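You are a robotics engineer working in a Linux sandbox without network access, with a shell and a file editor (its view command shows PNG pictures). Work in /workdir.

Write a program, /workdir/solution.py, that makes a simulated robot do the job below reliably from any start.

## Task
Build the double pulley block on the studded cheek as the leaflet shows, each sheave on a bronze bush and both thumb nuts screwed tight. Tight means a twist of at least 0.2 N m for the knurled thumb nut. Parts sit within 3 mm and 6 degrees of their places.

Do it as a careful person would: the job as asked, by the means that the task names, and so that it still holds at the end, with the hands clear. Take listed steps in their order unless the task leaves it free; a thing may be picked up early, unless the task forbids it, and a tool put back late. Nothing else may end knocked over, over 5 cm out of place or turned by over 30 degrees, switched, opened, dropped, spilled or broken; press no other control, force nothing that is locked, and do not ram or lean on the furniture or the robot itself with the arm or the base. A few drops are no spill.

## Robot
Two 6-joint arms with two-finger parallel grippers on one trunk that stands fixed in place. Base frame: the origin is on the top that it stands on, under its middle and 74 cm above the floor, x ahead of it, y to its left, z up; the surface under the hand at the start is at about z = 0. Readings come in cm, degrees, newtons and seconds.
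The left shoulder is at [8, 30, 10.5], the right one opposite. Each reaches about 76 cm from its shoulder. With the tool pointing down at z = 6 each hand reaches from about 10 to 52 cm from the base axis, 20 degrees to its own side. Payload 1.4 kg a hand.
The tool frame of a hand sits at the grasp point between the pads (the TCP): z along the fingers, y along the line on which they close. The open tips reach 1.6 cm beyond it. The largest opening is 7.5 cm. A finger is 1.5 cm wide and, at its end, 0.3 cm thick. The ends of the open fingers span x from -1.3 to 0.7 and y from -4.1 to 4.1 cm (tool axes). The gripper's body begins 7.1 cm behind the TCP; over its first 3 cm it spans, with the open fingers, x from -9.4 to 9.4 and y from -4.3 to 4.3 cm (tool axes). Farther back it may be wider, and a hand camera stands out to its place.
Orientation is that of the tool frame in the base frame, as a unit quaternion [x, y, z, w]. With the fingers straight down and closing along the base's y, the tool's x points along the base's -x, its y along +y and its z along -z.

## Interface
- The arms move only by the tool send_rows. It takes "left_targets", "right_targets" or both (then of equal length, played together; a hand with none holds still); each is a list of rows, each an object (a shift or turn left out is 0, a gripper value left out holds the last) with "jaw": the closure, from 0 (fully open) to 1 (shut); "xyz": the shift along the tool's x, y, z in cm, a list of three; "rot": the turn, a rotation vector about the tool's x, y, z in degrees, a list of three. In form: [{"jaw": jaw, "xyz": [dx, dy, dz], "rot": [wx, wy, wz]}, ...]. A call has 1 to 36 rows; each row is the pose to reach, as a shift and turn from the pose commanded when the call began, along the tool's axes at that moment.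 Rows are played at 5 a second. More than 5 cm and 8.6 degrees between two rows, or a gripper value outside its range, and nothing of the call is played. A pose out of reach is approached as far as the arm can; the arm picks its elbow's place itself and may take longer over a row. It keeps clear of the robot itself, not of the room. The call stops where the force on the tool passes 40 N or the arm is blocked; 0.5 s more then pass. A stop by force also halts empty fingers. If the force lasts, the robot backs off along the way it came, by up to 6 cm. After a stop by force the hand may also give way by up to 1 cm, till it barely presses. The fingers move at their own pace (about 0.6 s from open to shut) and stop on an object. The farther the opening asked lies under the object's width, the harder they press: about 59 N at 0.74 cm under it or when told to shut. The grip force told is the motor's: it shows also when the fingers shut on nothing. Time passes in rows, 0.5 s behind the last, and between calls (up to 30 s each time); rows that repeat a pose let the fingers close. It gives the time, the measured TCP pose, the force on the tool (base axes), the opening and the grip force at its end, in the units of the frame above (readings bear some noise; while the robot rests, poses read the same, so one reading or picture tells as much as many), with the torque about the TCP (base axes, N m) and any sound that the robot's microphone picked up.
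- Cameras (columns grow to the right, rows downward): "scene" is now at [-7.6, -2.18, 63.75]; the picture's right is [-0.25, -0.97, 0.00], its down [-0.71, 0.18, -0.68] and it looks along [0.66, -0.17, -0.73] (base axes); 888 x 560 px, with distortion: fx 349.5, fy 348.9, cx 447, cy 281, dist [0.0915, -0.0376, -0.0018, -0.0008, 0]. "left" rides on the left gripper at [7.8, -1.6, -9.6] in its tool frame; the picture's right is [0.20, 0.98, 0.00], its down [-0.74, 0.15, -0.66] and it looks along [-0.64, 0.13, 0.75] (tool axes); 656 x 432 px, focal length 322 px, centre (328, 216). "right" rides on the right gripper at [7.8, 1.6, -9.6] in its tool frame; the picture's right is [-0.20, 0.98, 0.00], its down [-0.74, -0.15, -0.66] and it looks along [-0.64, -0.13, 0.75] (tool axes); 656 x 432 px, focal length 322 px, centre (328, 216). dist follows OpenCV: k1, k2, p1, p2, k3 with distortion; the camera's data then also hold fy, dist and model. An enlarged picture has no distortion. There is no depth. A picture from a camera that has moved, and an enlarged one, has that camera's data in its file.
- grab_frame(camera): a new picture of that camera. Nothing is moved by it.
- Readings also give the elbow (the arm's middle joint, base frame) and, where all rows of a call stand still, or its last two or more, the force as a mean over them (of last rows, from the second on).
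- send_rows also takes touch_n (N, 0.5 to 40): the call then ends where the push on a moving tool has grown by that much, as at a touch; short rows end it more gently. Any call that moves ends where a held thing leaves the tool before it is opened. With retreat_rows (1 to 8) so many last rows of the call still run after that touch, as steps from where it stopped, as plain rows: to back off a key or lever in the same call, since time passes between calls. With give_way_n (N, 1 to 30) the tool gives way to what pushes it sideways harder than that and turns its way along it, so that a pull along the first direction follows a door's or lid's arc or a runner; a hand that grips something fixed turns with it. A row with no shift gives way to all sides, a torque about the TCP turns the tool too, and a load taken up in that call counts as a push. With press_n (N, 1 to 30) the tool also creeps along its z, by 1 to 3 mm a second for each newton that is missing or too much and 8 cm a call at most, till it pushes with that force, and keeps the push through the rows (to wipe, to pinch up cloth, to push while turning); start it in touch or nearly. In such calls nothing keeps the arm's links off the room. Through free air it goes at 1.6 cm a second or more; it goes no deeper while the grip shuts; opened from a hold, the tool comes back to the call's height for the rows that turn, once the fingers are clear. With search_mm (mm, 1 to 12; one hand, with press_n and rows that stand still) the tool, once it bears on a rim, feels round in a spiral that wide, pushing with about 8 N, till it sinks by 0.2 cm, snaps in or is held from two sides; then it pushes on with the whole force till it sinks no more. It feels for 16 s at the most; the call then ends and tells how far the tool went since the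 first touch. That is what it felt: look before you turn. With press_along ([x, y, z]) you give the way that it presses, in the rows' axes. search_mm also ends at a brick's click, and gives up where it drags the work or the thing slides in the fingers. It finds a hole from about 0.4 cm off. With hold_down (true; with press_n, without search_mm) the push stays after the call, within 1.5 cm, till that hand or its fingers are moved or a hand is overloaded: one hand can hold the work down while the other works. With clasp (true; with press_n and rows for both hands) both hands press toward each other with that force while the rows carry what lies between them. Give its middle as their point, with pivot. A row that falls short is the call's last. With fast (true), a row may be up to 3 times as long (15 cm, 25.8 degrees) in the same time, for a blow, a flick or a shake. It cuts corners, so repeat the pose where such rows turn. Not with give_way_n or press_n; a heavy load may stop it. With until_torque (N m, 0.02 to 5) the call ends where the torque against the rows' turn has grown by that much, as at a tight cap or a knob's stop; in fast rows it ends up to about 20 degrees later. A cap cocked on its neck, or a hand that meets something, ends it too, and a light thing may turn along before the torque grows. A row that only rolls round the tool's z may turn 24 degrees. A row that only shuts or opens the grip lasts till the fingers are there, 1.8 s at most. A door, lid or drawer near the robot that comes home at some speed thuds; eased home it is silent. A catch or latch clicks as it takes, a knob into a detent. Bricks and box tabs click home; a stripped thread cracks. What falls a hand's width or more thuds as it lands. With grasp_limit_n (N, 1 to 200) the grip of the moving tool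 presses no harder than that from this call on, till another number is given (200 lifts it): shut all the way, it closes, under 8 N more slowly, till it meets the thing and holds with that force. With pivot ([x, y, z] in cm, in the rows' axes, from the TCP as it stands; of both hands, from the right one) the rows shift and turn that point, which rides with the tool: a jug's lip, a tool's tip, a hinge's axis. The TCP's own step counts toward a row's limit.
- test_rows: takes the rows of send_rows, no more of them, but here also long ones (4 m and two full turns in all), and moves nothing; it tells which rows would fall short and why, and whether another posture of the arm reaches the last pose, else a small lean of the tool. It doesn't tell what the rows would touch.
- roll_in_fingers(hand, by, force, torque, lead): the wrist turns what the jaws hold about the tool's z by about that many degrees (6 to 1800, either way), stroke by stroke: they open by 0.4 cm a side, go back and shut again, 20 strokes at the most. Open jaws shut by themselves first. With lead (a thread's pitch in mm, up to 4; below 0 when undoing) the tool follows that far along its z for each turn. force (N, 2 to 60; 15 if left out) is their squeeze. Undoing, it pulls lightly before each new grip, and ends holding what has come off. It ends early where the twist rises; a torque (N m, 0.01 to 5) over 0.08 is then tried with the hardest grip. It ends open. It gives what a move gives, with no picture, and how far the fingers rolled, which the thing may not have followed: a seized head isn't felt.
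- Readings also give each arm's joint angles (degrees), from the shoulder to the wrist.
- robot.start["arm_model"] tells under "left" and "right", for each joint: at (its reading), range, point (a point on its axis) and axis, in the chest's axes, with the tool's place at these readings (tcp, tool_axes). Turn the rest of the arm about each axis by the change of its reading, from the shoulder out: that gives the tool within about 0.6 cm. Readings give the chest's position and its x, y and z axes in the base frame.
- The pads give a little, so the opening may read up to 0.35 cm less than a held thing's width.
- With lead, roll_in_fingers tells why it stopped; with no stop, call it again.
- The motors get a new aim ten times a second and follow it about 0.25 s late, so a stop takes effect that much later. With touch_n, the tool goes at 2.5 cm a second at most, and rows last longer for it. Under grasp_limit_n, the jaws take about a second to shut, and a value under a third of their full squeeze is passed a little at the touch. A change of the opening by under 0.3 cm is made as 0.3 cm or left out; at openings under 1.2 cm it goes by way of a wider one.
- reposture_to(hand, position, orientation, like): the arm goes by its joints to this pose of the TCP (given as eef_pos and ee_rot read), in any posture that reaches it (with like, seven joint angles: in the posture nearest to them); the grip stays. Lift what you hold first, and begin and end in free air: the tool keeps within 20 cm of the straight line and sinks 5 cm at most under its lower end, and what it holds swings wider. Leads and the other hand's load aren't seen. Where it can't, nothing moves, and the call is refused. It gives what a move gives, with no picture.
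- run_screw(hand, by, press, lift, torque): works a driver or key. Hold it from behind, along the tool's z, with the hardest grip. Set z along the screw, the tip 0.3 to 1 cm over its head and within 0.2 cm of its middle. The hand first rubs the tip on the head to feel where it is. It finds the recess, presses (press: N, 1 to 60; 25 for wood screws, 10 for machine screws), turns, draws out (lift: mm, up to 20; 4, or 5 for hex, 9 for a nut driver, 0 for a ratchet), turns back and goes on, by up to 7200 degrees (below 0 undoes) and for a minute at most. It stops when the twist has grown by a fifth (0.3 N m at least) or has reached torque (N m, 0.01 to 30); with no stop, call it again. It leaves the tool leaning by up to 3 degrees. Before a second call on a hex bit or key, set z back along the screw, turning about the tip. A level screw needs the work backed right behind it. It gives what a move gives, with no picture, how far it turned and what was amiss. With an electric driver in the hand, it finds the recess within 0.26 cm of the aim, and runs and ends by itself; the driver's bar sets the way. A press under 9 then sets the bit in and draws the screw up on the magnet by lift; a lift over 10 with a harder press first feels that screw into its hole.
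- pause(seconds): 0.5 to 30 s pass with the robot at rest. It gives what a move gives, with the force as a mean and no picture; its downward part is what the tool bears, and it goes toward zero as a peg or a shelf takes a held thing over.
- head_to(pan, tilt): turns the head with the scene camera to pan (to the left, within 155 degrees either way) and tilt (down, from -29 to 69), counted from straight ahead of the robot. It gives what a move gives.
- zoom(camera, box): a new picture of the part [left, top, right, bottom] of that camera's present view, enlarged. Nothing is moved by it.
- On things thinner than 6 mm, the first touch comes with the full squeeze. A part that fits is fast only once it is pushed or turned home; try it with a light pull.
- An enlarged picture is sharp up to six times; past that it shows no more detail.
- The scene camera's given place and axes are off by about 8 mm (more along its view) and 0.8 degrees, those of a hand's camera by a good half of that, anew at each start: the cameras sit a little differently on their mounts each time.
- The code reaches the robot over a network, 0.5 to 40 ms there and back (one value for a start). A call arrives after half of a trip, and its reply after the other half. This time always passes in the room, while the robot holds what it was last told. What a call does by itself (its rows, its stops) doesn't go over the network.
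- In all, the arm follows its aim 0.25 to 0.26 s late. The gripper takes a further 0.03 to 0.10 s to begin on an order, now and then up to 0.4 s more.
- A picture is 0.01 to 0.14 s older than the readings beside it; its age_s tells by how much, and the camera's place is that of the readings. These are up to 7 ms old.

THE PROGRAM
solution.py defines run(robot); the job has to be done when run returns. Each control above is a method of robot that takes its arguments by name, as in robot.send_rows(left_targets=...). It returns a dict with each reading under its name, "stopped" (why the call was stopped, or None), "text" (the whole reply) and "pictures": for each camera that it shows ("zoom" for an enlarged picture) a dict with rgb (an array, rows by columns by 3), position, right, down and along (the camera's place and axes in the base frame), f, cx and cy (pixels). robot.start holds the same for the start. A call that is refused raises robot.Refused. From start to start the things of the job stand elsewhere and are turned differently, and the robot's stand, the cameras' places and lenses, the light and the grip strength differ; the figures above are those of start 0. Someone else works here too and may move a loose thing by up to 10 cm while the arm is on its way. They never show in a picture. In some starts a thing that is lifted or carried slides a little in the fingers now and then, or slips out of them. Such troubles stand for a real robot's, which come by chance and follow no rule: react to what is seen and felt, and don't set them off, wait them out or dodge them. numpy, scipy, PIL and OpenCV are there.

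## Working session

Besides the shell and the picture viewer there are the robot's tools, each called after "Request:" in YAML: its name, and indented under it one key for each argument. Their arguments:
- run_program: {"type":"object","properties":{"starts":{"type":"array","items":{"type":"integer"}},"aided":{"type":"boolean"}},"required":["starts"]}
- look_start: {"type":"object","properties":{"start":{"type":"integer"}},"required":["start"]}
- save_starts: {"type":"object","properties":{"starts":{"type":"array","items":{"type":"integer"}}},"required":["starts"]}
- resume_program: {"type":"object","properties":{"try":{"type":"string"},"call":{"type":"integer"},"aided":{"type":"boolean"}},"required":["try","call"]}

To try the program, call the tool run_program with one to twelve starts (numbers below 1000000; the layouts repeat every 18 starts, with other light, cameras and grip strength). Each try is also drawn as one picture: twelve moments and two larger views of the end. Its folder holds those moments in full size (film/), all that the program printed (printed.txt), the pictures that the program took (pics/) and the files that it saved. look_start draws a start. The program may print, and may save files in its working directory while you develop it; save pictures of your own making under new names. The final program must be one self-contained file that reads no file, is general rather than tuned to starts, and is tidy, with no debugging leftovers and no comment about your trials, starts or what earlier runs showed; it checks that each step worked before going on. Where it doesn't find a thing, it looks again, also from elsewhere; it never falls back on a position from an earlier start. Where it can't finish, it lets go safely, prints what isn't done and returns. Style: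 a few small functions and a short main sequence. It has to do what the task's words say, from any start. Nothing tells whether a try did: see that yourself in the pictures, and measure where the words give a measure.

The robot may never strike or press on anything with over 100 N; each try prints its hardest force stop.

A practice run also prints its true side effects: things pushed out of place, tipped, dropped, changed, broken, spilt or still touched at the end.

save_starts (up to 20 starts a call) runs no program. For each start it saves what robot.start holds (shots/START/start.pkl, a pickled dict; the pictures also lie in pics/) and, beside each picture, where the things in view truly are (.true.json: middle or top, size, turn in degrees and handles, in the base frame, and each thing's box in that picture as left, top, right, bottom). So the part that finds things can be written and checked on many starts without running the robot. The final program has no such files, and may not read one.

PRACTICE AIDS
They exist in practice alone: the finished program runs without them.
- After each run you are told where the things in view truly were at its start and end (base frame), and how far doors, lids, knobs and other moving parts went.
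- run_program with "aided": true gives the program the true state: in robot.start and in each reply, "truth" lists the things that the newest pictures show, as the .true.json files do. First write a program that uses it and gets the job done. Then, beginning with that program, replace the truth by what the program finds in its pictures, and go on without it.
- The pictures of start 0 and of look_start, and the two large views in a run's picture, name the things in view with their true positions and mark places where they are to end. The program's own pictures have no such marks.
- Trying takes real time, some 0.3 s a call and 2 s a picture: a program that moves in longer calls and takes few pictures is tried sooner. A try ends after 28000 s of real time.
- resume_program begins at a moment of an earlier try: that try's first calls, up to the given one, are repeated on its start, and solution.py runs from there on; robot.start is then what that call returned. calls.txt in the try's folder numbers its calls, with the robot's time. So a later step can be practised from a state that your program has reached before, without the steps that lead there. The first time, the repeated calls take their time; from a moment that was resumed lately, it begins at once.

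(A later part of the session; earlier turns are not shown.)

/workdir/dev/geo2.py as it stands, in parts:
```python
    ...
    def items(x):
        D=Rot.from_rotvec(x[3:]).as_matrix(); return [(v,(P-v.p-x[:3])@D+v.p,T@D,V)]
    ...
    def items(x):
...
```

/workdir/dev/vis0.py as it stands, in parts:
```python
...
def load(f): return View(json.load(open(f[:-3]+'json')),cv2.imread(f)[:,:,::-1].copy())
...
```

```bash
cd /workdir; cat dev/vis0.py dev/geo2.py dev/fing.py dev/mont.py
```

```text
import json, numpy as np, cv2
from scipy.spatial.transform import Rotation as Rot
from scipy.optimize import least_squares
np.set_printoptions(precision=3, suppress=True, linewidth=170)
class View:
    def __init__(s,d,rgb=None):
        s.rgb=d['rgb'] if rgb is None else rgb
        s.p=np.array(d['position'],float); s.R=Rot.from_matrix(np.array([d['right'],d['down'],d['along']],float).T).as_matrix()
        s.f=np.array([d['f'],d.get('fy',d['f'])]); s.c=np.array([d['cx'],d['cy']],float)-.5
        lab=cv2.cvtColor(s.rgb.astype(np.float32)/255,cv2.COLOR_RGB2Lab)*np.float32([1,1.5,1.5])
        s.lab=cv2.GaussianBlur(lab,(0,0),0.8)
    def px(s,P):
        c=(P-s.p)@s.R; return c[...,:2]/np.maximum(c[...,2:],.1)*s.f+s.c
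    def at(s,uv,z):
        r=np.r_[(np.array(uv)-s.c)/s.f,1]@s.R.T; return s.p+r*(z-s.p[2])/r[2]
def load(f): return View(json.load(open(f[:-3]+'json')),cv2.imread(f)[:,:,::-1].copy())
def circle(r,z,n=48,x=0,b=None):
    t=np.arange(n)*2*np.pi/n; b=r if b is None else b
    k=.172 if b!=r else 0; f=lambda t:np.c_[x+r*np.cos(t),b*np.sin(t)*(1-k*np.cos(t)**2),z+0*t]
    T=f(t+1e-3)-f(t); return f(t),T/np.linalg.norm(T,axis=1)[:,None]
def sides(r,z0,z1,eye,n=8,x=0):
    d=eye[:2]-[x,0]; a=np.arctan2(d[1],d[0]); h=np.arccos(min(r/np.hypot(*d),1))
    P=np.array([[x+r*np.cos(a+s*h),r*np.sin(a+s*h),z] for s in(-1,1) for z in np.linspace(z0,z1,n+2)[1:-1]])
    return P,np.tile([0,0,1.],(len(P),1))
def table(v,uv,n,w):
    k=np.arange(-w-1,w+2); t=n@[[0,1],[-1,0]]
    prof=sum(cv2.remap(v.lab,(uv[:,None]+o*t[:,None]+n[:,None]*k[None,:,None]).astype(np.float32),None,cv2.INTER_LINEAR,borderMode=cv2.BORDER_REPLICATE) for o in(-1.2,0,1.2))/3
    return np.linalg.norm(prof[:,2:]-prof[:,:-2],axis=2)
def normals(v,P,T):
    uv=v.px(P); t=v.px(P+.01*T)-uv; t/=np.linalg.norm(t,axis=1)[:,None]+1e-9
    return uv,t@[[0,1],[-1,0]]
def peaks(E,w,near):
    k=np.arange(-w,w+1); pk=np.zeros_like(E,bool); pk[:,1:-1]=(E[:,1:-1]>=E[:,:-2])&(E[:,1:-1]>E[:,2:])
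    S=np.where(pk,E/(E+4)*np.exp(-.5*(k/near)**2),0); j=np.clip(S.argmax(1),1,2*w-1); i=np.arange(len(E))
    a,b,c=E[i,j-1],E[i,j],E[i,j+1]
    return k[j]+np.clip(.5*(a-c)/np.minimum(a-2*b+c,-1e-6),-.5,.5), np.where(S.max(1)>.05,b,0)
def fit(items,x0,sig,stages=(8,4,2,1.5,1.5),cem=0,verbose=False):
    """items(x, frozen) -> list of (view,P,T,vis); generic calibration fit"""
    x=np.array(x0,float); sig=np.array(sig,float); rng=np.random.default_rng(0); x0=x.copy()
    def lin(x):
        it=items(x); M=[];base=[]
        for v,P,T,vis in it:
            uv,n=normals(v,P,T); h,w=v.rgb.shape[:2]
            m=vis&(uv>2).all(1)&(uv<[w-3,h-3]).all(1); M.append(m); base.append((v,uv[m],n[m]))
        J=[]
        for k in range(len(x)):
            y=x.copy(); y[k]+=sig[k]*1e-3
            J.append(np.concatenate([((v.px(P[m])-uv)*n).sum(1) for (v,P,T,_),m,(_,uv,n) in zip(items(y),M,base)])*1e3)
        return base,np.array(J).T
    for rep in range(cem):
        base,J=lin(x); sc=.4**rep; w=int(np.clip(2.5*sc*np.linalg.norm(J,axis=1).max(),6,150))
        E=np.vstack([table(v,uv,n,w) for v,uv,n in base if len(uv)]); E=E/(E+6)
        mu=np.zeros(len(x)); C=np.eye(len(x))*sc*sc
        for it in range(12):
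            D=rng.multivariate_normal(mu,C,1500); s=np.sqrt(np.einsum('ij,jk,ik->i',J,C,J).mean())
            Es=cv2.GaussianBlur(E,(0,1),max(s/5,.5))
            o=np.clip(np.rint(D@J.T).astype(int)+w,0,2*w); S=Es[np.arange(len(E)),o].mean(1)
            B=D[np.argsort(-S)[:60]]; mu=B.mean(0); C=np.cov(B.T)*1.1+1e-8*np.eye(len(x))
        x=x+mu*sig
    for near in stages:
        base,J=lin(x); w=int(near*2.5)+2
        d,e=peaks(np.vstack([table(v,uv,n,w) for v,uv,n in base if len(uv)]),w,near)
        wt=e/(e+6); dx=np.zeros(len(x))
        for it in range(8):
            W=wt/(1+((d-J@dx)/(near*.5))**2)**2
            dx=np.linalg.solve(J.T@(J*W[:,None])+np.eye(len(x))*.3,J.T@(W*d)-.3*(x-x0)/sig)
        x=x+dx*sig
    r=d-J@dx
    cov=np.linalg.inv(J.T@(J*W[:,None])+np.eye(len(x))*.3)
    return x,float(np.mean((abs(r)<1)&(e>2))),np.sqrt(np.diag(cov))*sig*.5
def draw(v,P,vis,k=2,box=None):
    im=cv2.resize(v.rgb[:,:,::-1],None,fx=k,fy=k,interpolation=cv2.INTER_CUBIC)
    uv=(v.px(P[vis])+.5)*k-.5
    for u in uv: cv2.circle(im,tuple(np.clip(np.rint(u*16),-1e6,1e6).astype(int).tolist()),14,(0,255,0),-1,cv2.LINE_AA,4)
    lo=np.maximum(uv.min(0)-20,0).astype(int); hi=(uv.max(0)+20).astype(int)
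    return im[lo[1]:hi[1],lo[0]:hi[0]]
import sys; sys.path.insert(0,'/workdir/dev')
from vis0 import *; from mont import mont; from lay import layout
import pickle
def tube(r,h,c): return [(r-c,0),(r,c),(r,h-c),(r-c,h)]
def bore(r,h,c): return [(r+c,0),(r,c),(r,h-c),(r+c,h)]
G=dict(b_r=.9,b_i=.615,b_c=.085,b_h=1.8,s_r=.795,s_i=.436,s_c=.085,s_h=1.8,n_r=1.27,n_f=1.186,n_i=.429,n_h=1.2,
 v_r=2.63,v_c=.1,v_m1=2.12,v_m2=1.34,v_i=.92,v_ic=.12,v_h=1.65,w_r=1.15,w_i=.44,w_h=.25,
 p_a=6.4,p_b=2.95,p_h=.8,p_x=4.8,p_x2=4.8,p_ho=.45,p_hc=.63,t_r=.4,t_f=.23,t_h=7.7,t_c=.25,t_th=5.95,a_r=.6,a_f=.42,a_h=5.9,a_c=.25)
G.update({'b_r': 0.91, 'b_i': 0.621, 'b_c': 0.082, 'b_h': 1.8, 's_r': 0.8, 's_i': 0.44, 'n_r': 1.3, 'n_f': 1.2, 'n_i': 0.43, 'v_r': 2.65, 'v_m1': 2.14, 'v_m2': 1.35, 'v_i': 0.93, 'w_i': 0.44, 'p_a': 6.38, 'p_b': 2.945, 'p_x': 4.7, 'p_x2': 4.7, 'p_ho': 0.465, 'p_hc': 0.65, 't_f': 0.24, 't_c': 0.21, 't_th': 5.8, 'a_f': 0.4, 'a_h': 6.0, 'a_c': 0.27})
def shapes(g):
    g=type('G',(),g)
    plate=lambda holes:dict(x=0,sq=g.p_b/g.p_a,out=[(g.p_a,0),(g.p_a,g.p_h)],holes=holes,marks=[])
    L=lambda out,holes=(),marks=(),x=0:dict(x=x,sq=1,out=out,holes=holes,marks=marks)
    pl=[plate([(x,[(r,0),(r,g.p_h)]) for x,r in((-g.p_x,g.p_ho),(0,g.p_hc),(g.p_x2,g.p_ho))])]
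    return {'bronze bush':[L(tube(g.b_r,g.b_h,g.b_c),[(0,bore(g.b_i,g.b_h,g.b_c))])],
    'steel spacer':[L(tube(g.s_r,g.s_h,g.s_c),[(0,bore(g.s_i,g.s_h,g.s_c))])],
    'knurled thumb nut':[L(tube(g.n_r,g.n_h,g.n_r-g.n_f),[(0,[(g.n_i,0),(g.n_i,g.n_h)])])],
    'rope sheave':[L(tube(g.v_r,g.v_h,g.v_c),[(0,bore(g.v_i,g.v_h,g.v_ic))],[(g.v_m1,g.v_h),(g.v_m2,g.v_h)])],
    'thick washer':[L([(g.w_r,0),(g.w_r,g.w_h)],[(0,[(g.w_i,0),(g.w_i,g.w_h)])])],
    'top cheek':pl,'hook plate':pl,
    'studded cheek':[plate([]),L([(g.a_r,g.p_h),(g.a_r,g.a_h-g.a_c),(g.a_f,g.a_h)])]+[L([(g.t_r,g.p_h),(g.t_r,g.t_th),(g.t_r,g.t_h-g.t_c),(g.t_f,g.t_h)],x=x) for x in(-g.p_x,g.p_x2)]}
STEPS=np.r_[.04,.08,.14,np.arange(.22,10,.15)]
def edges(sh,eye,vis=True):
    E=[]
    for s in sh:
        for r,z in list(s['out'])+list(s['marks']): E.append(circle(r,z,96 if r>4 else 48 if r>2 else 32 if r>.7 else 20,s['x'],r*s['sq']))
        for x,pr in s['holes']:
            for r,z in pr: E.append(circle(r,z,24,x))
        if s['sq']==1:
            (r,z0),(_,z1)=max(zip(s['out'],s['out'][1:]),key=lambda e:e[1][1]-e[0][1]); E.append(sides(r,z0,z1,eye,6 if len(sh)==1 else 14,s['x']))
    P=np.vstack([e[0] for e in E]); T=np.vstack([e[1] for e in E])
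    if not vis: return P,T,None
    d=eye-P; d/=np.linalg.norm(d,axis=1)[:,None]; Q=P[:,None]+d[:,None]*STEPS[None,:,None]; hid=np.zeros(len(P),bool)
    for s in sh:
        r,z=np.array(s['out']).T; m=(np.hypot(Q[...,0]-s['x'],Q[...,1]/s['sq']/(1-.172*(s['sq']!=1)*np.minimum((Q[...,0]/6.38)**2,1)))<np.interp(Q[...,2],z,r)-.004)&(Q[...,2]>z[0])&(Q[...,2]<z[-1])
        for x,pr in s['holes']:
            r,z=np.array(pr).T; m&=np.hypot(Q[...,0]-x,Q[...,1])>np.interp(Q[...,2],z,r)+.004
        hid|=m.any(1)
    return P,T,~hid
def things(s):
    out=[]
    for t in layout(s):
        if 'leaflet' in t['name']: continue
        R=Rot.from_euler('z',t['yaw'],degrees=True).as_matrix(); o=np.array(t['centre'][:2]+[t['foot_top_z'][0]])
        if 'hook' in t['name']: o=o-R[:,0]*3.37
        out.append((t['name'],R,o,np.array(t['centre'])))
    return out
def fingermask(v):
    g=cv2.GaussianBlur(v.rgb,(0,0),2).astype(int); m=((g.max(2)<100)&(g[...,0]-g[...,2]<14)&(g[...,2]-g[...,0]<22)).astype(np.uint8)
    m=cv2.morphologyEx(m,cv2.MORPH_OPEN,np.ones((25,25)));return cv2.dilate(m,np.ones((15,15)))
def campose(v,TH,SH,cem=3,sig=(.5,.5,.5,.03,.03,.03)):
    Ps,Ts=[],[]; mk=fingermask(v)
    for nm,R,o,_ in TH:
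        if (o-v.p)@v.R[:,2]<3: continue
        P,T,V=edges(SH[nm],(v.p-o)@R); P=P[V]@R.T+o; T=T[V]@R.T; uv=np.rint(v.px(P)).astype(int)
        ok=(uv>=0).all(1)&(uv<[656,432]).all(1); ok[ok]=mk[uv[ok,1],uv[ok,0]]==0
        Ps.append(P[ok]); Ts.append(T[ok])
    P=np.vstack(Ps); T=np.vstack(Ts); V=np.ones(len(P),bool)
    if len(P)<150: return None
    def items(x):
        D=Rot.from_rotvec(x[3:]).as_matrix(); return [(v,(P-v.p-x[:3])@D+v.p,T@D,V)]
    x,q,sd=fit(items,np.zeros(6),sig,cem=cem,stages=(2,1.5,1.))
    return x,q,sd,len(P),items(x)[0]
if __name__=='__main__':
    log=pickle.load(open('runs/007_start0/log.pkl','rb')); TH=things(0); SH=shapes(G); keys=list(G)
    poses=[]; obs=[]
    for i,e in enumerate(log):
        v=View(e['views'][0][2]); x,q,sd,n,_=campose(v,TH,SH); print(i,x[:3],np.degrees(x[3:]),round(q,2),n); poses.append(x)
        for nm,P,d in e['views'][1:]:
            k=min(range(len(TH)),key=lambda k:np.linalg.norm(TH[k][3]-P)+(0 if TH[k][0].startswith(nm) else 99)); z=View(d); obs.append((i,k,z,fingermask(z)))
    n=len(log); m=len(TH); cache={}
    def items(x):
        C=x[:6*n].reshape(n,6); O=x[6*n:6*n+4*m].reshape(m,4); sh=shapes(dict(zip(keys,x[6*n+4*m:]))); out=[]
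        for j,(i,k,v,mk) in enumerate(obs):
            nm,R,o,_=TH[k]; o=o+O[k,:3]; R=Rot.from_rotvec([0,0,O[k,3]]).as_matrix()@R; D=Rot.from_rotvec(C[i,3:]).as_matrix()
            P,T,V=edges(sh[nm],(v.p+C[i,:3]-o)@R,j not in cache); P=(P@R.T+o-v.p-C[i,:3])@D+v.p
            if j not in cache:
                uv=np.rint(v.px(P)).astype(int); ok=V&(uv>=0).all(1)&(uv<[656,432]).all(1); ok[ok]=mk[uv[ok,1],uv[ok,0]]==0; cache[j]=ok
            out.append((v,P,T@R.T@D,cache[j]))
        return out
    so=np.array([[.03,.03,.03 if TH[k][2][2]>0 else .001,.006] for k in range(m)]).ravel()
    x0=np.r_[np.ravel(poses),np.zeros(4*m),list(G.values())]; sig=np.r_[np.tile([.2,.2,.2,.01,.01,.01],n),so*.3,[.05]*len(G)]
    x,q,sd=fit(items,x0,sig,stages=(8,6,4,3,3,2,2,1.5,1.5))
    print(q)
    print({k:round(float(a),3) for k,a in zip(keys,x[6*n+4*m:])})
    it=items(x); ims=[]; seen={}
    for (i,k,v,mk),(v,P,T,V) in zip(obs,it):
        nm=TH[k][0]
        if V.sum()>40 and nm[:3] in('stu','top','hoo','thi') and seen.get(nm,0)<(5 if nm[:3]=='stu' else 2): seen[nm]=seen.get(nm,0)+1; ims.append(draw(v,P,V,1))
    mont(ims,3,'/tmp/m.png')
import sys; sys.path.insert(0,'/workdir/dev')
from vis0 import *; from mont import mont
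import pickle
obs=[]
def add(pic,p,R,op,g):
    v=View(pic); v.p=(v.p-p)@R; v.R=R.T@v.R; obs.append((v,op/2,g))
g=0
for s in range(18):
    d=pickle.load(open(f'shots/{s}/start.pkl','rb'))
    for side in('right','left'):
        add(d['pictures'][side],np.array(d[side+'_eef_pos']),Rot.from_quat(d[side+'_ee_rot']).as_matrix(),d[side+'_opening'],g); g+=1
print(np.array([o[0].p for o in obs[:8]]).T, [o[0].f[0] for o in obs[:12]])
ZB=np.array([1.35,.7,0,-1,-2,-3]); ZT=np.array([1.35,.7,0,-.7,-1.5,-2.5,-3.5])
sh0=np.r_[[-.72,-1.35,-2,-3.05,-4.2,-5.4],[.25,.4,.6,.9,1.3,1.9,2.5],.6]
def poly(K,n):
    t=np.linspace(0,len(K)-1,n); f=lambda t:np.c_[tuple(np.interp(t,range(len(K)),K[:,i]) for i in range(3))]
    T=f(t+.01)-f(t-.01); return f(t),T/np.linalg.norm(T,axis=1)[:,None]
def model(sh,w):
    E=[]
    for s in(-1,1):
        E+=[poly(np.c_[sh[:6],0*ZB+s*w,ZB],30),poly(np.c_[0*ZT+sh[13],s*(w+sh[6:13]),ZT],30),poly(np.array([[-.4,s*w,1.6],[.3,s*w,1.6]]),8),poly(np.array([[sh[13]-.1,s*(w+.06),1.6],[sh[13]-.1,s*(w+.14),1.6]]),4)]
    return np.vstack([e[0] for e in E]),np.vstack([e[1] for e in E])
def one(v,w,x,sh):
    P,T=model(sh,w); D=Rot.from_rotvec(x[3:]).as_matrix(); return (v,(P-v.p-x[:3])@D+v.p,T@D,np.ones(len(P),bool))
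sig=[.4,.4,.4,.008,.008,.008]; sh=sh0
for rep in range(2):
    X=[]
    for v,w,g in obs:
        x,q,sd=fit(lambda x:[one(v,w,x,sh)],np.zeros(6),sig,cem=2,stages=(3,2)); X.append(x)
    X=np.array(X); n=len(X)
    x,q,sd=fit(lambda x:[one(v,w,x[6*g:6*g+6],x[6*n:]) for v,w,g in obs],np.r_[X.ravel(),sh],np.r_[sig*n,[.2]*13,.03],stages=(5,3,2,1.5))
    sh=x[6*n:]; X=x[:6*n].reshape(n,6)*[1,1,1,57.3,57.3,57.3]; print(q,sh); print('right',X[0::2].mean(0),X[0::2].std(0),'\nleft',X[1::2].mean(0),X[1::2].std(0)); print(X[:2],sd[:6])
ims=[]
for v,w,g in obs[:4]:
    _,P,T,V=one(v,w,x[6*g:6*g+6],sh); ims.append(draw(v,P,V,2))
mont(ims,2,'/tmp/m.png')
import sys,cv2,numpy as np
def mont(ims,cols,out,w=None):
    ims=[cv2.imread(i) if isinstance(i,str) else i for i in ims]
    if w: ims=[cv2.resize(i,(w,int(i.shape[0]*w/i.shape[1])),interpolation=cv2.INTER_AREA) for i in ims]
    H=max(i.shape[0] for i in ims); W=max(i.shape[1] for i in ims); rows=-(-len(ims)//cols)
    m=np.zeros((rows*H,cols*W,3),np.uint8)
    for k,i in enumerate(ims): m[k//cols*H:k//cols*H+i.shape[0],k%cols*W:k%cols*W+i.shape[1]]=i
    cv2.imwrite(out,m)
if __name__=='__main__':
    mont(sys.argv[3:],int(sys.argv[1]),'/tmp/m.png',int(sys.argv[2]) or None)
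```

View /workdir/start0/pics/000_scene.png

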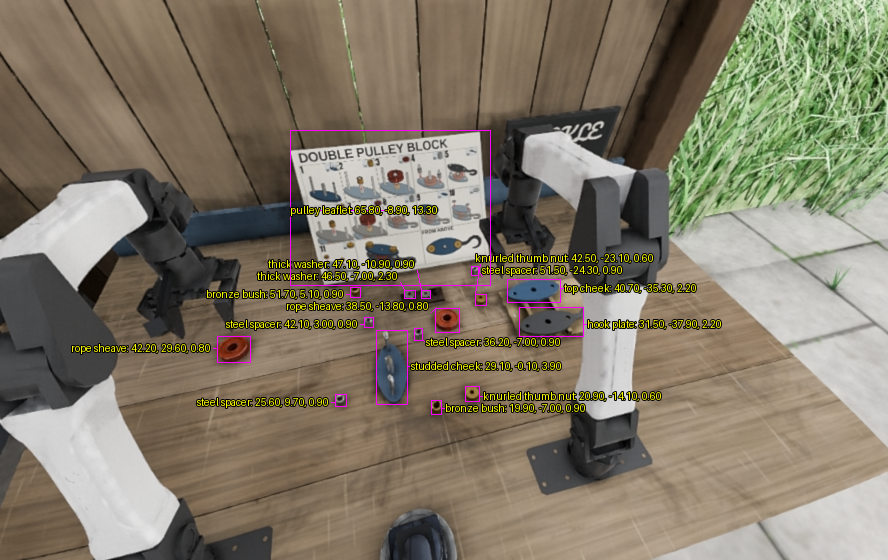

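```bash
cd /workdir; python3 - <<'E'
import pickle,numpy as np
for s in range(18):
    d=pickle.load(open(f'shots/{s}/start.pkl','rb'))
    print(s,[(k,v['f'],v['cx'],v['cy'],'dist' in v,v['rgb'].shape[:2]) for k,v in d['pictures'].items()], d['head pan, tilt'], d['left_eef_pos'],d['right_eef_pos'])
print({k:v for k,v in d['pictures']['left'].items() if k!='rgb'})
log=pickle.load(open('runs/007_start0/log.pkl','rb'))
print({k:v for k,v in log[0]['views'][1][2].items() if k!='rgb'})
E
ls runs/006_start0 runs/006_start0/pics | head -40; cat dev/geo3.py | head -30
```

```text
0 [('scene', 349.5, 447.0, 281.0, True, (560, 888)), ('right', 321.5, 328.0, 216.0, False, (432, 656)), ('left', 321.5, 328.0, 216.0, False, (432, 656))] [-14.5, 47.0] [39.73, 29.65, 11.66] [39.66, -29.67, 12.2]
1 [('scene', 445.4, 447.0, 281.0, True, (560, 888)), ('right', 321.5, 328.0, 216.0, False, (432, 656)), ('left', 321.5, 328.0, 216.0, False, (432, 656))] [-10.9, 59.8] [39.64, 29.68, 11.33] [39.82, -29.66, 12.1]
2 [('scene', 398.6, 447.0, 281.0, True, (560, 888)), ('right', 321.5, 328.0, 216.0, False, (432, 656)), ('left', 321.5, 328.0, 216.0, False, (432, 656))] [-7.5, 59.4] [39.63, 30.03, 11.45] [39.63, -29.64, 12.22]
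3 [('scene', 367.6, 447.0, 281.0, True, (560, 888)), ('right', 321.5, 328.0, 216.0, False, (432, 656)), ('left', 321.5, 328.0, 216.0, False, (432, 656))] [4.8, 53.0] [39.68, 29.64, 12.57] [39.51, -29.67, 12.25]
4 [('scene', 343.2, 447.0, 281.0, True, (560, 888)), ('right', 321.5, 328.0, 216.0, False, (432, 656)), ('left', 321.5, 328.0, 216.0, False, (432, 656))] [4.1, 66.4] [39.63, 29.7, 11.33] [39.87, -29.66, 12.07]
5 [('scene', 374.0, 447.0, 281.0, True, (560, 888)), ('right', 321.5, 328.0, 216.0, False, (432, 656)), ('left', 321.5, 328.0, 216.0, False, (432, 656))] [2.8, 51.7] [39.5, 29.68, 11.68] [39.66, -29.7, 12.16]
6 [('scene', 352.9, 447.0, 281.0, True, (560, 888)), ('right', 321.5, 328.0, 216.0, False, (432, 656)), ('left', 321.5, 328.0, 216.0, False, (432, 656))] [-18.0, 54.8] [39.75, 29.62, 10.58] [39.74, -29.7, 12.18]
7 [('scene', 446.7, 447.0, 281.0, True, (560, 888)), ('right', 321.5, 328.0, 216.0, False, (432, 656)), ('left', 321.5, 328.0, 216.0, False, (432, 656))] [-7.0, 55.0] [30.41, 29.72, 13.18] [39.71, -29.67, 12.17]
8 [('scene', 361.8, 447.0, 281.0, True, (560, 888)), ('right', 321.5, 328.0, 216.0, False, (432, 656)), ('left', 321.5, 328.0, 216.0, False, (432, 656))] [-15.9, 51.4] [39.55, 29.68, 11.73] [39.65, -29.66, 12.17]
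9 [('scene', 380.4, 447.0, 281.0, True, (560, 888)), ('right', 321.5, 328.0, 216.0, False, (432, 656)), ('left', 321.5, 328.0, 216.0, False, (432, 656))] [-38.4, 61.4] [39.66, 29.68, 11.7] [39.67, -29.65, 12.19]
10 [('scene', 360.5, 447.0, 281.0, True, (560, 888)), ('right', 321.5, 328.0, 216.0, False, (432, 656)), ('left', 321.5, 328.0, 216.0, False, (432, 656))] [6.4, 56.7] [30.47, 29.74, 12.98] [39.76, -29.57, 12.17]
11 [('scene', 387.4, 447.0, 281.0, True, (560, 888)), ('right', 321.5, 328.0, 216.0, False, (432, 656)), ('left', 321.5, 328.0, 216.0, False, (432, 656))] [-11.0, 61.7] [39.68, 29.68, 12.55] [39.69, -29.69, 12.22]
12 [('scene', 427.0, 447.0, 281.0, True, (560, 888)), ('right', 321.5, 328.0, 216.0, False, (432, 656)), ('left', 321.5, 328.0, 216.0, False, (432, 656))] [-12.8, 58.7] [39.74, 29.66, 11.59] [39.84, -29.7, 12.16]
13 [('scene', 340.6, 447.0, 281.0, True, (560, 888)), ('right', 321.5, 328.0, 216.0, False, (432, 656)), ('left', 321.5, 328.0, 216.0, False, (432, 656))] [-6.5, 50.6] [39.78, 29.66, 11.94] [39.61, -29.77, 12.28]
14 [('scene', 347.5, 447.0, 281.0, True, (560, 888)), ('right', 321.5, 328.0, 216.0, False, (432, 656)), ('left', 321.5, 328.0, 216.0, False, (432, 656))] [-29.5, 52.6] [39.73, 29.71, 11.72] [39.64, -29.72, 12.23]
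15 [('scene', 376.3, 447.0, 281.0, True, (560, 888)), ('right', 321.5, 328.0, 216.0, False, (432, 656)), ('left', 321.5, 328.0, 216.0, False, (432, 656))] [-6.1, 55.1] [39.59, 29.66, 12.37] [39.87, -29.66, 12.72]
16 [('scene', 374.8, 447.0, 281.0, True, (560, 888)), ('right', 321.5, 328.0, 216.0, False, (432, 656)), ('left', 321.5, 328.0, 216.0, False, (432, 656))] [-8.0, 58.0] [39.78, 29.63, 12.15] [39.55, -29.67, 12.69]
17 [('scene', 438.6, 447.0, 281.0, True, (560, 888)), ('right', 321.5, 328.0, 216.0, False, (432, 656)), ('left', 321.5, 328.0, 216.0, False, (432, 656))] [-12.4, 59.4] [30.14, 29.76, 14.68] [39.57, -29.71, 12.3]
{'position': array([22.53, 28.14, 24.52]), 'right': array([-0.2037,  0.979 ,  0.0035]), 'down': array([0.7543, 0.1547, 0.6381]), 'along': array([ 0.6241,  0.1326, -0.7699]), 'f': 321.5, 'cx': 328.0, 'cy': 216.0, 'age_s': 0.024}
{'position': array([25.56, -3.6 , 21.12]), 'right': array([ 0.7612,  0.6485, -0.0039]), 'down': array([ 0.4909, -0.5723,  0.6568]), 'along': array([ 0.4237, -0.5019, -0.7541]), 'f': 1249.2, 'cx': 167.6, 'cy': 270.8, 'age_s': 0.051}
runs/006_start0:
calls.txt
film
film.png
pics
printed.txt
solution.py

runs/006_start0/pics:
000_left.json
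000_left.png
000_right.json
000_right.png
000_scene.json
000_scene.png
004_right.json
004_right.png
005_zoom.json
005_zoom.png
010_right.json
010_right.png
011_zoom.json
011_zoom.png
016_right.json
016_right.png
017_zoom.json
017_zoom.png
021_right.json
021_right.png
022_zoom.json
022_zoom.png
027_right.json
027_right.png
028_zoom.json
028_zoom.png
033_right.json
033_right.png
034_zoom.json
034_zoom.png
038_right.json
import sys; sys.path.insert(0,'/workdir/dev')
from geo2 import *
G.update({'b_r': 0.91, 'b_i': 0.621, 'b_c': 0.082, 'b_h': 1.8, 's_r': 0.8, 's_i': 0.44, 'n_r': 1.3, 'n_f': 1.2, 'n_i': 0.43, 'v_r': 2.65, 'v_m1': 2.14, 'v_m2': 1.35, 'v_i': 0.93, 'w_i': 0.44, 'p_a': 6.3, 'p_b': 2.9, 'p_x': 4.7, 'p_x2': 4.7, 'p_ho': 0.465, 'p_hc': 0.65, 't_f': 0.24, 't_c': 0.21, 't_th': 5.8, 'a_f': 0.4, 'a_h': 6.0, 'a_c': 0.27})
def rect(v,o,ax,ay,xr,yr,k=50):
    X,Y=np.meshgrid(np.arange(xr[0],xr[1],1/k),np.arange(yr[1],yr[0],-1/k))
    im=cv2.remap(v.rgb[:,:,::-1].copy(),v.px(o+X[...,None]*ax+Y[...,None]*ay).astype(np.float32),None,cv2.INTER_CUBIC)
    for x in range(int(np.ceil(xr[0])),int(xr[1])+1):
        for y in range(int(np.ceil(yr[0])),int(yr[1])+1):
            cv2.circle(im,(int((x-xr[0])*k),int((yr[1]-y)*k)),3 if x==0 or y==0 else 1,(0,255,0),-1)
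    return im
if __name__=='__main__':
    TH=things(0); SH=shapes(G); ims=[]
    l=pickle.load(open('runs/008_start0/log.pkl','rb')); l7=pickle.load(open('runs/007_start0/log.pkl','rb'))
    for wide,zoom,nm in((l[0]['wide'],l[0]['zoom'],'top'),(l7[8]['views'][0][2],l7[8]['views'][1][2],'hook'),(l[1]['wide'],l[1]['zoom'],'hook'),(l7[5]['views'][0][2],l7[5]['views'][1][2],'stud')):
        v=View(wide); x,q,*_=campose(v,TH,SH); z=View(zoom); z.p=z.p+x[:3]; z.R=Rot.from_rotvec(x[3:]).as_matrix()@z.R
        _,R,o,_=[t for t in TH if t[0].startswith(nm)][0]; print(q)
        ims.append(rect(z,o+[0,0,.8],R[:,0],R[:,1],(-7,14.),(-4,4),40))
    o=pickle.load(open('runs/008_start0/fing.pkl','rb'))
    e=o[2]; ims.append(rect(View(e['zoom']),e['p']+e['R'][:,1]*1.5*np.sign(e['R'][2,1]),e['R'][:,2],e['R'][:,0],(-19,2.),(-10,10),25))
    e=o[3]; ims.append(rect(View(e['zoom']),e['p']-e['R'][:,0]*2,e['R'][:,2],e['R'][:,1],(-19,2.),(-7,7),35)); print(e['open'])
    mont(ims,2,'/tmp/m.png')
```

```bash
cd /workdir; python3 dev/mont.py 3 592 $(for s in 1 7 9 14 16 17; do echo shots/$s/pics/000_scene.png; done)
```

```text
(no output)
```

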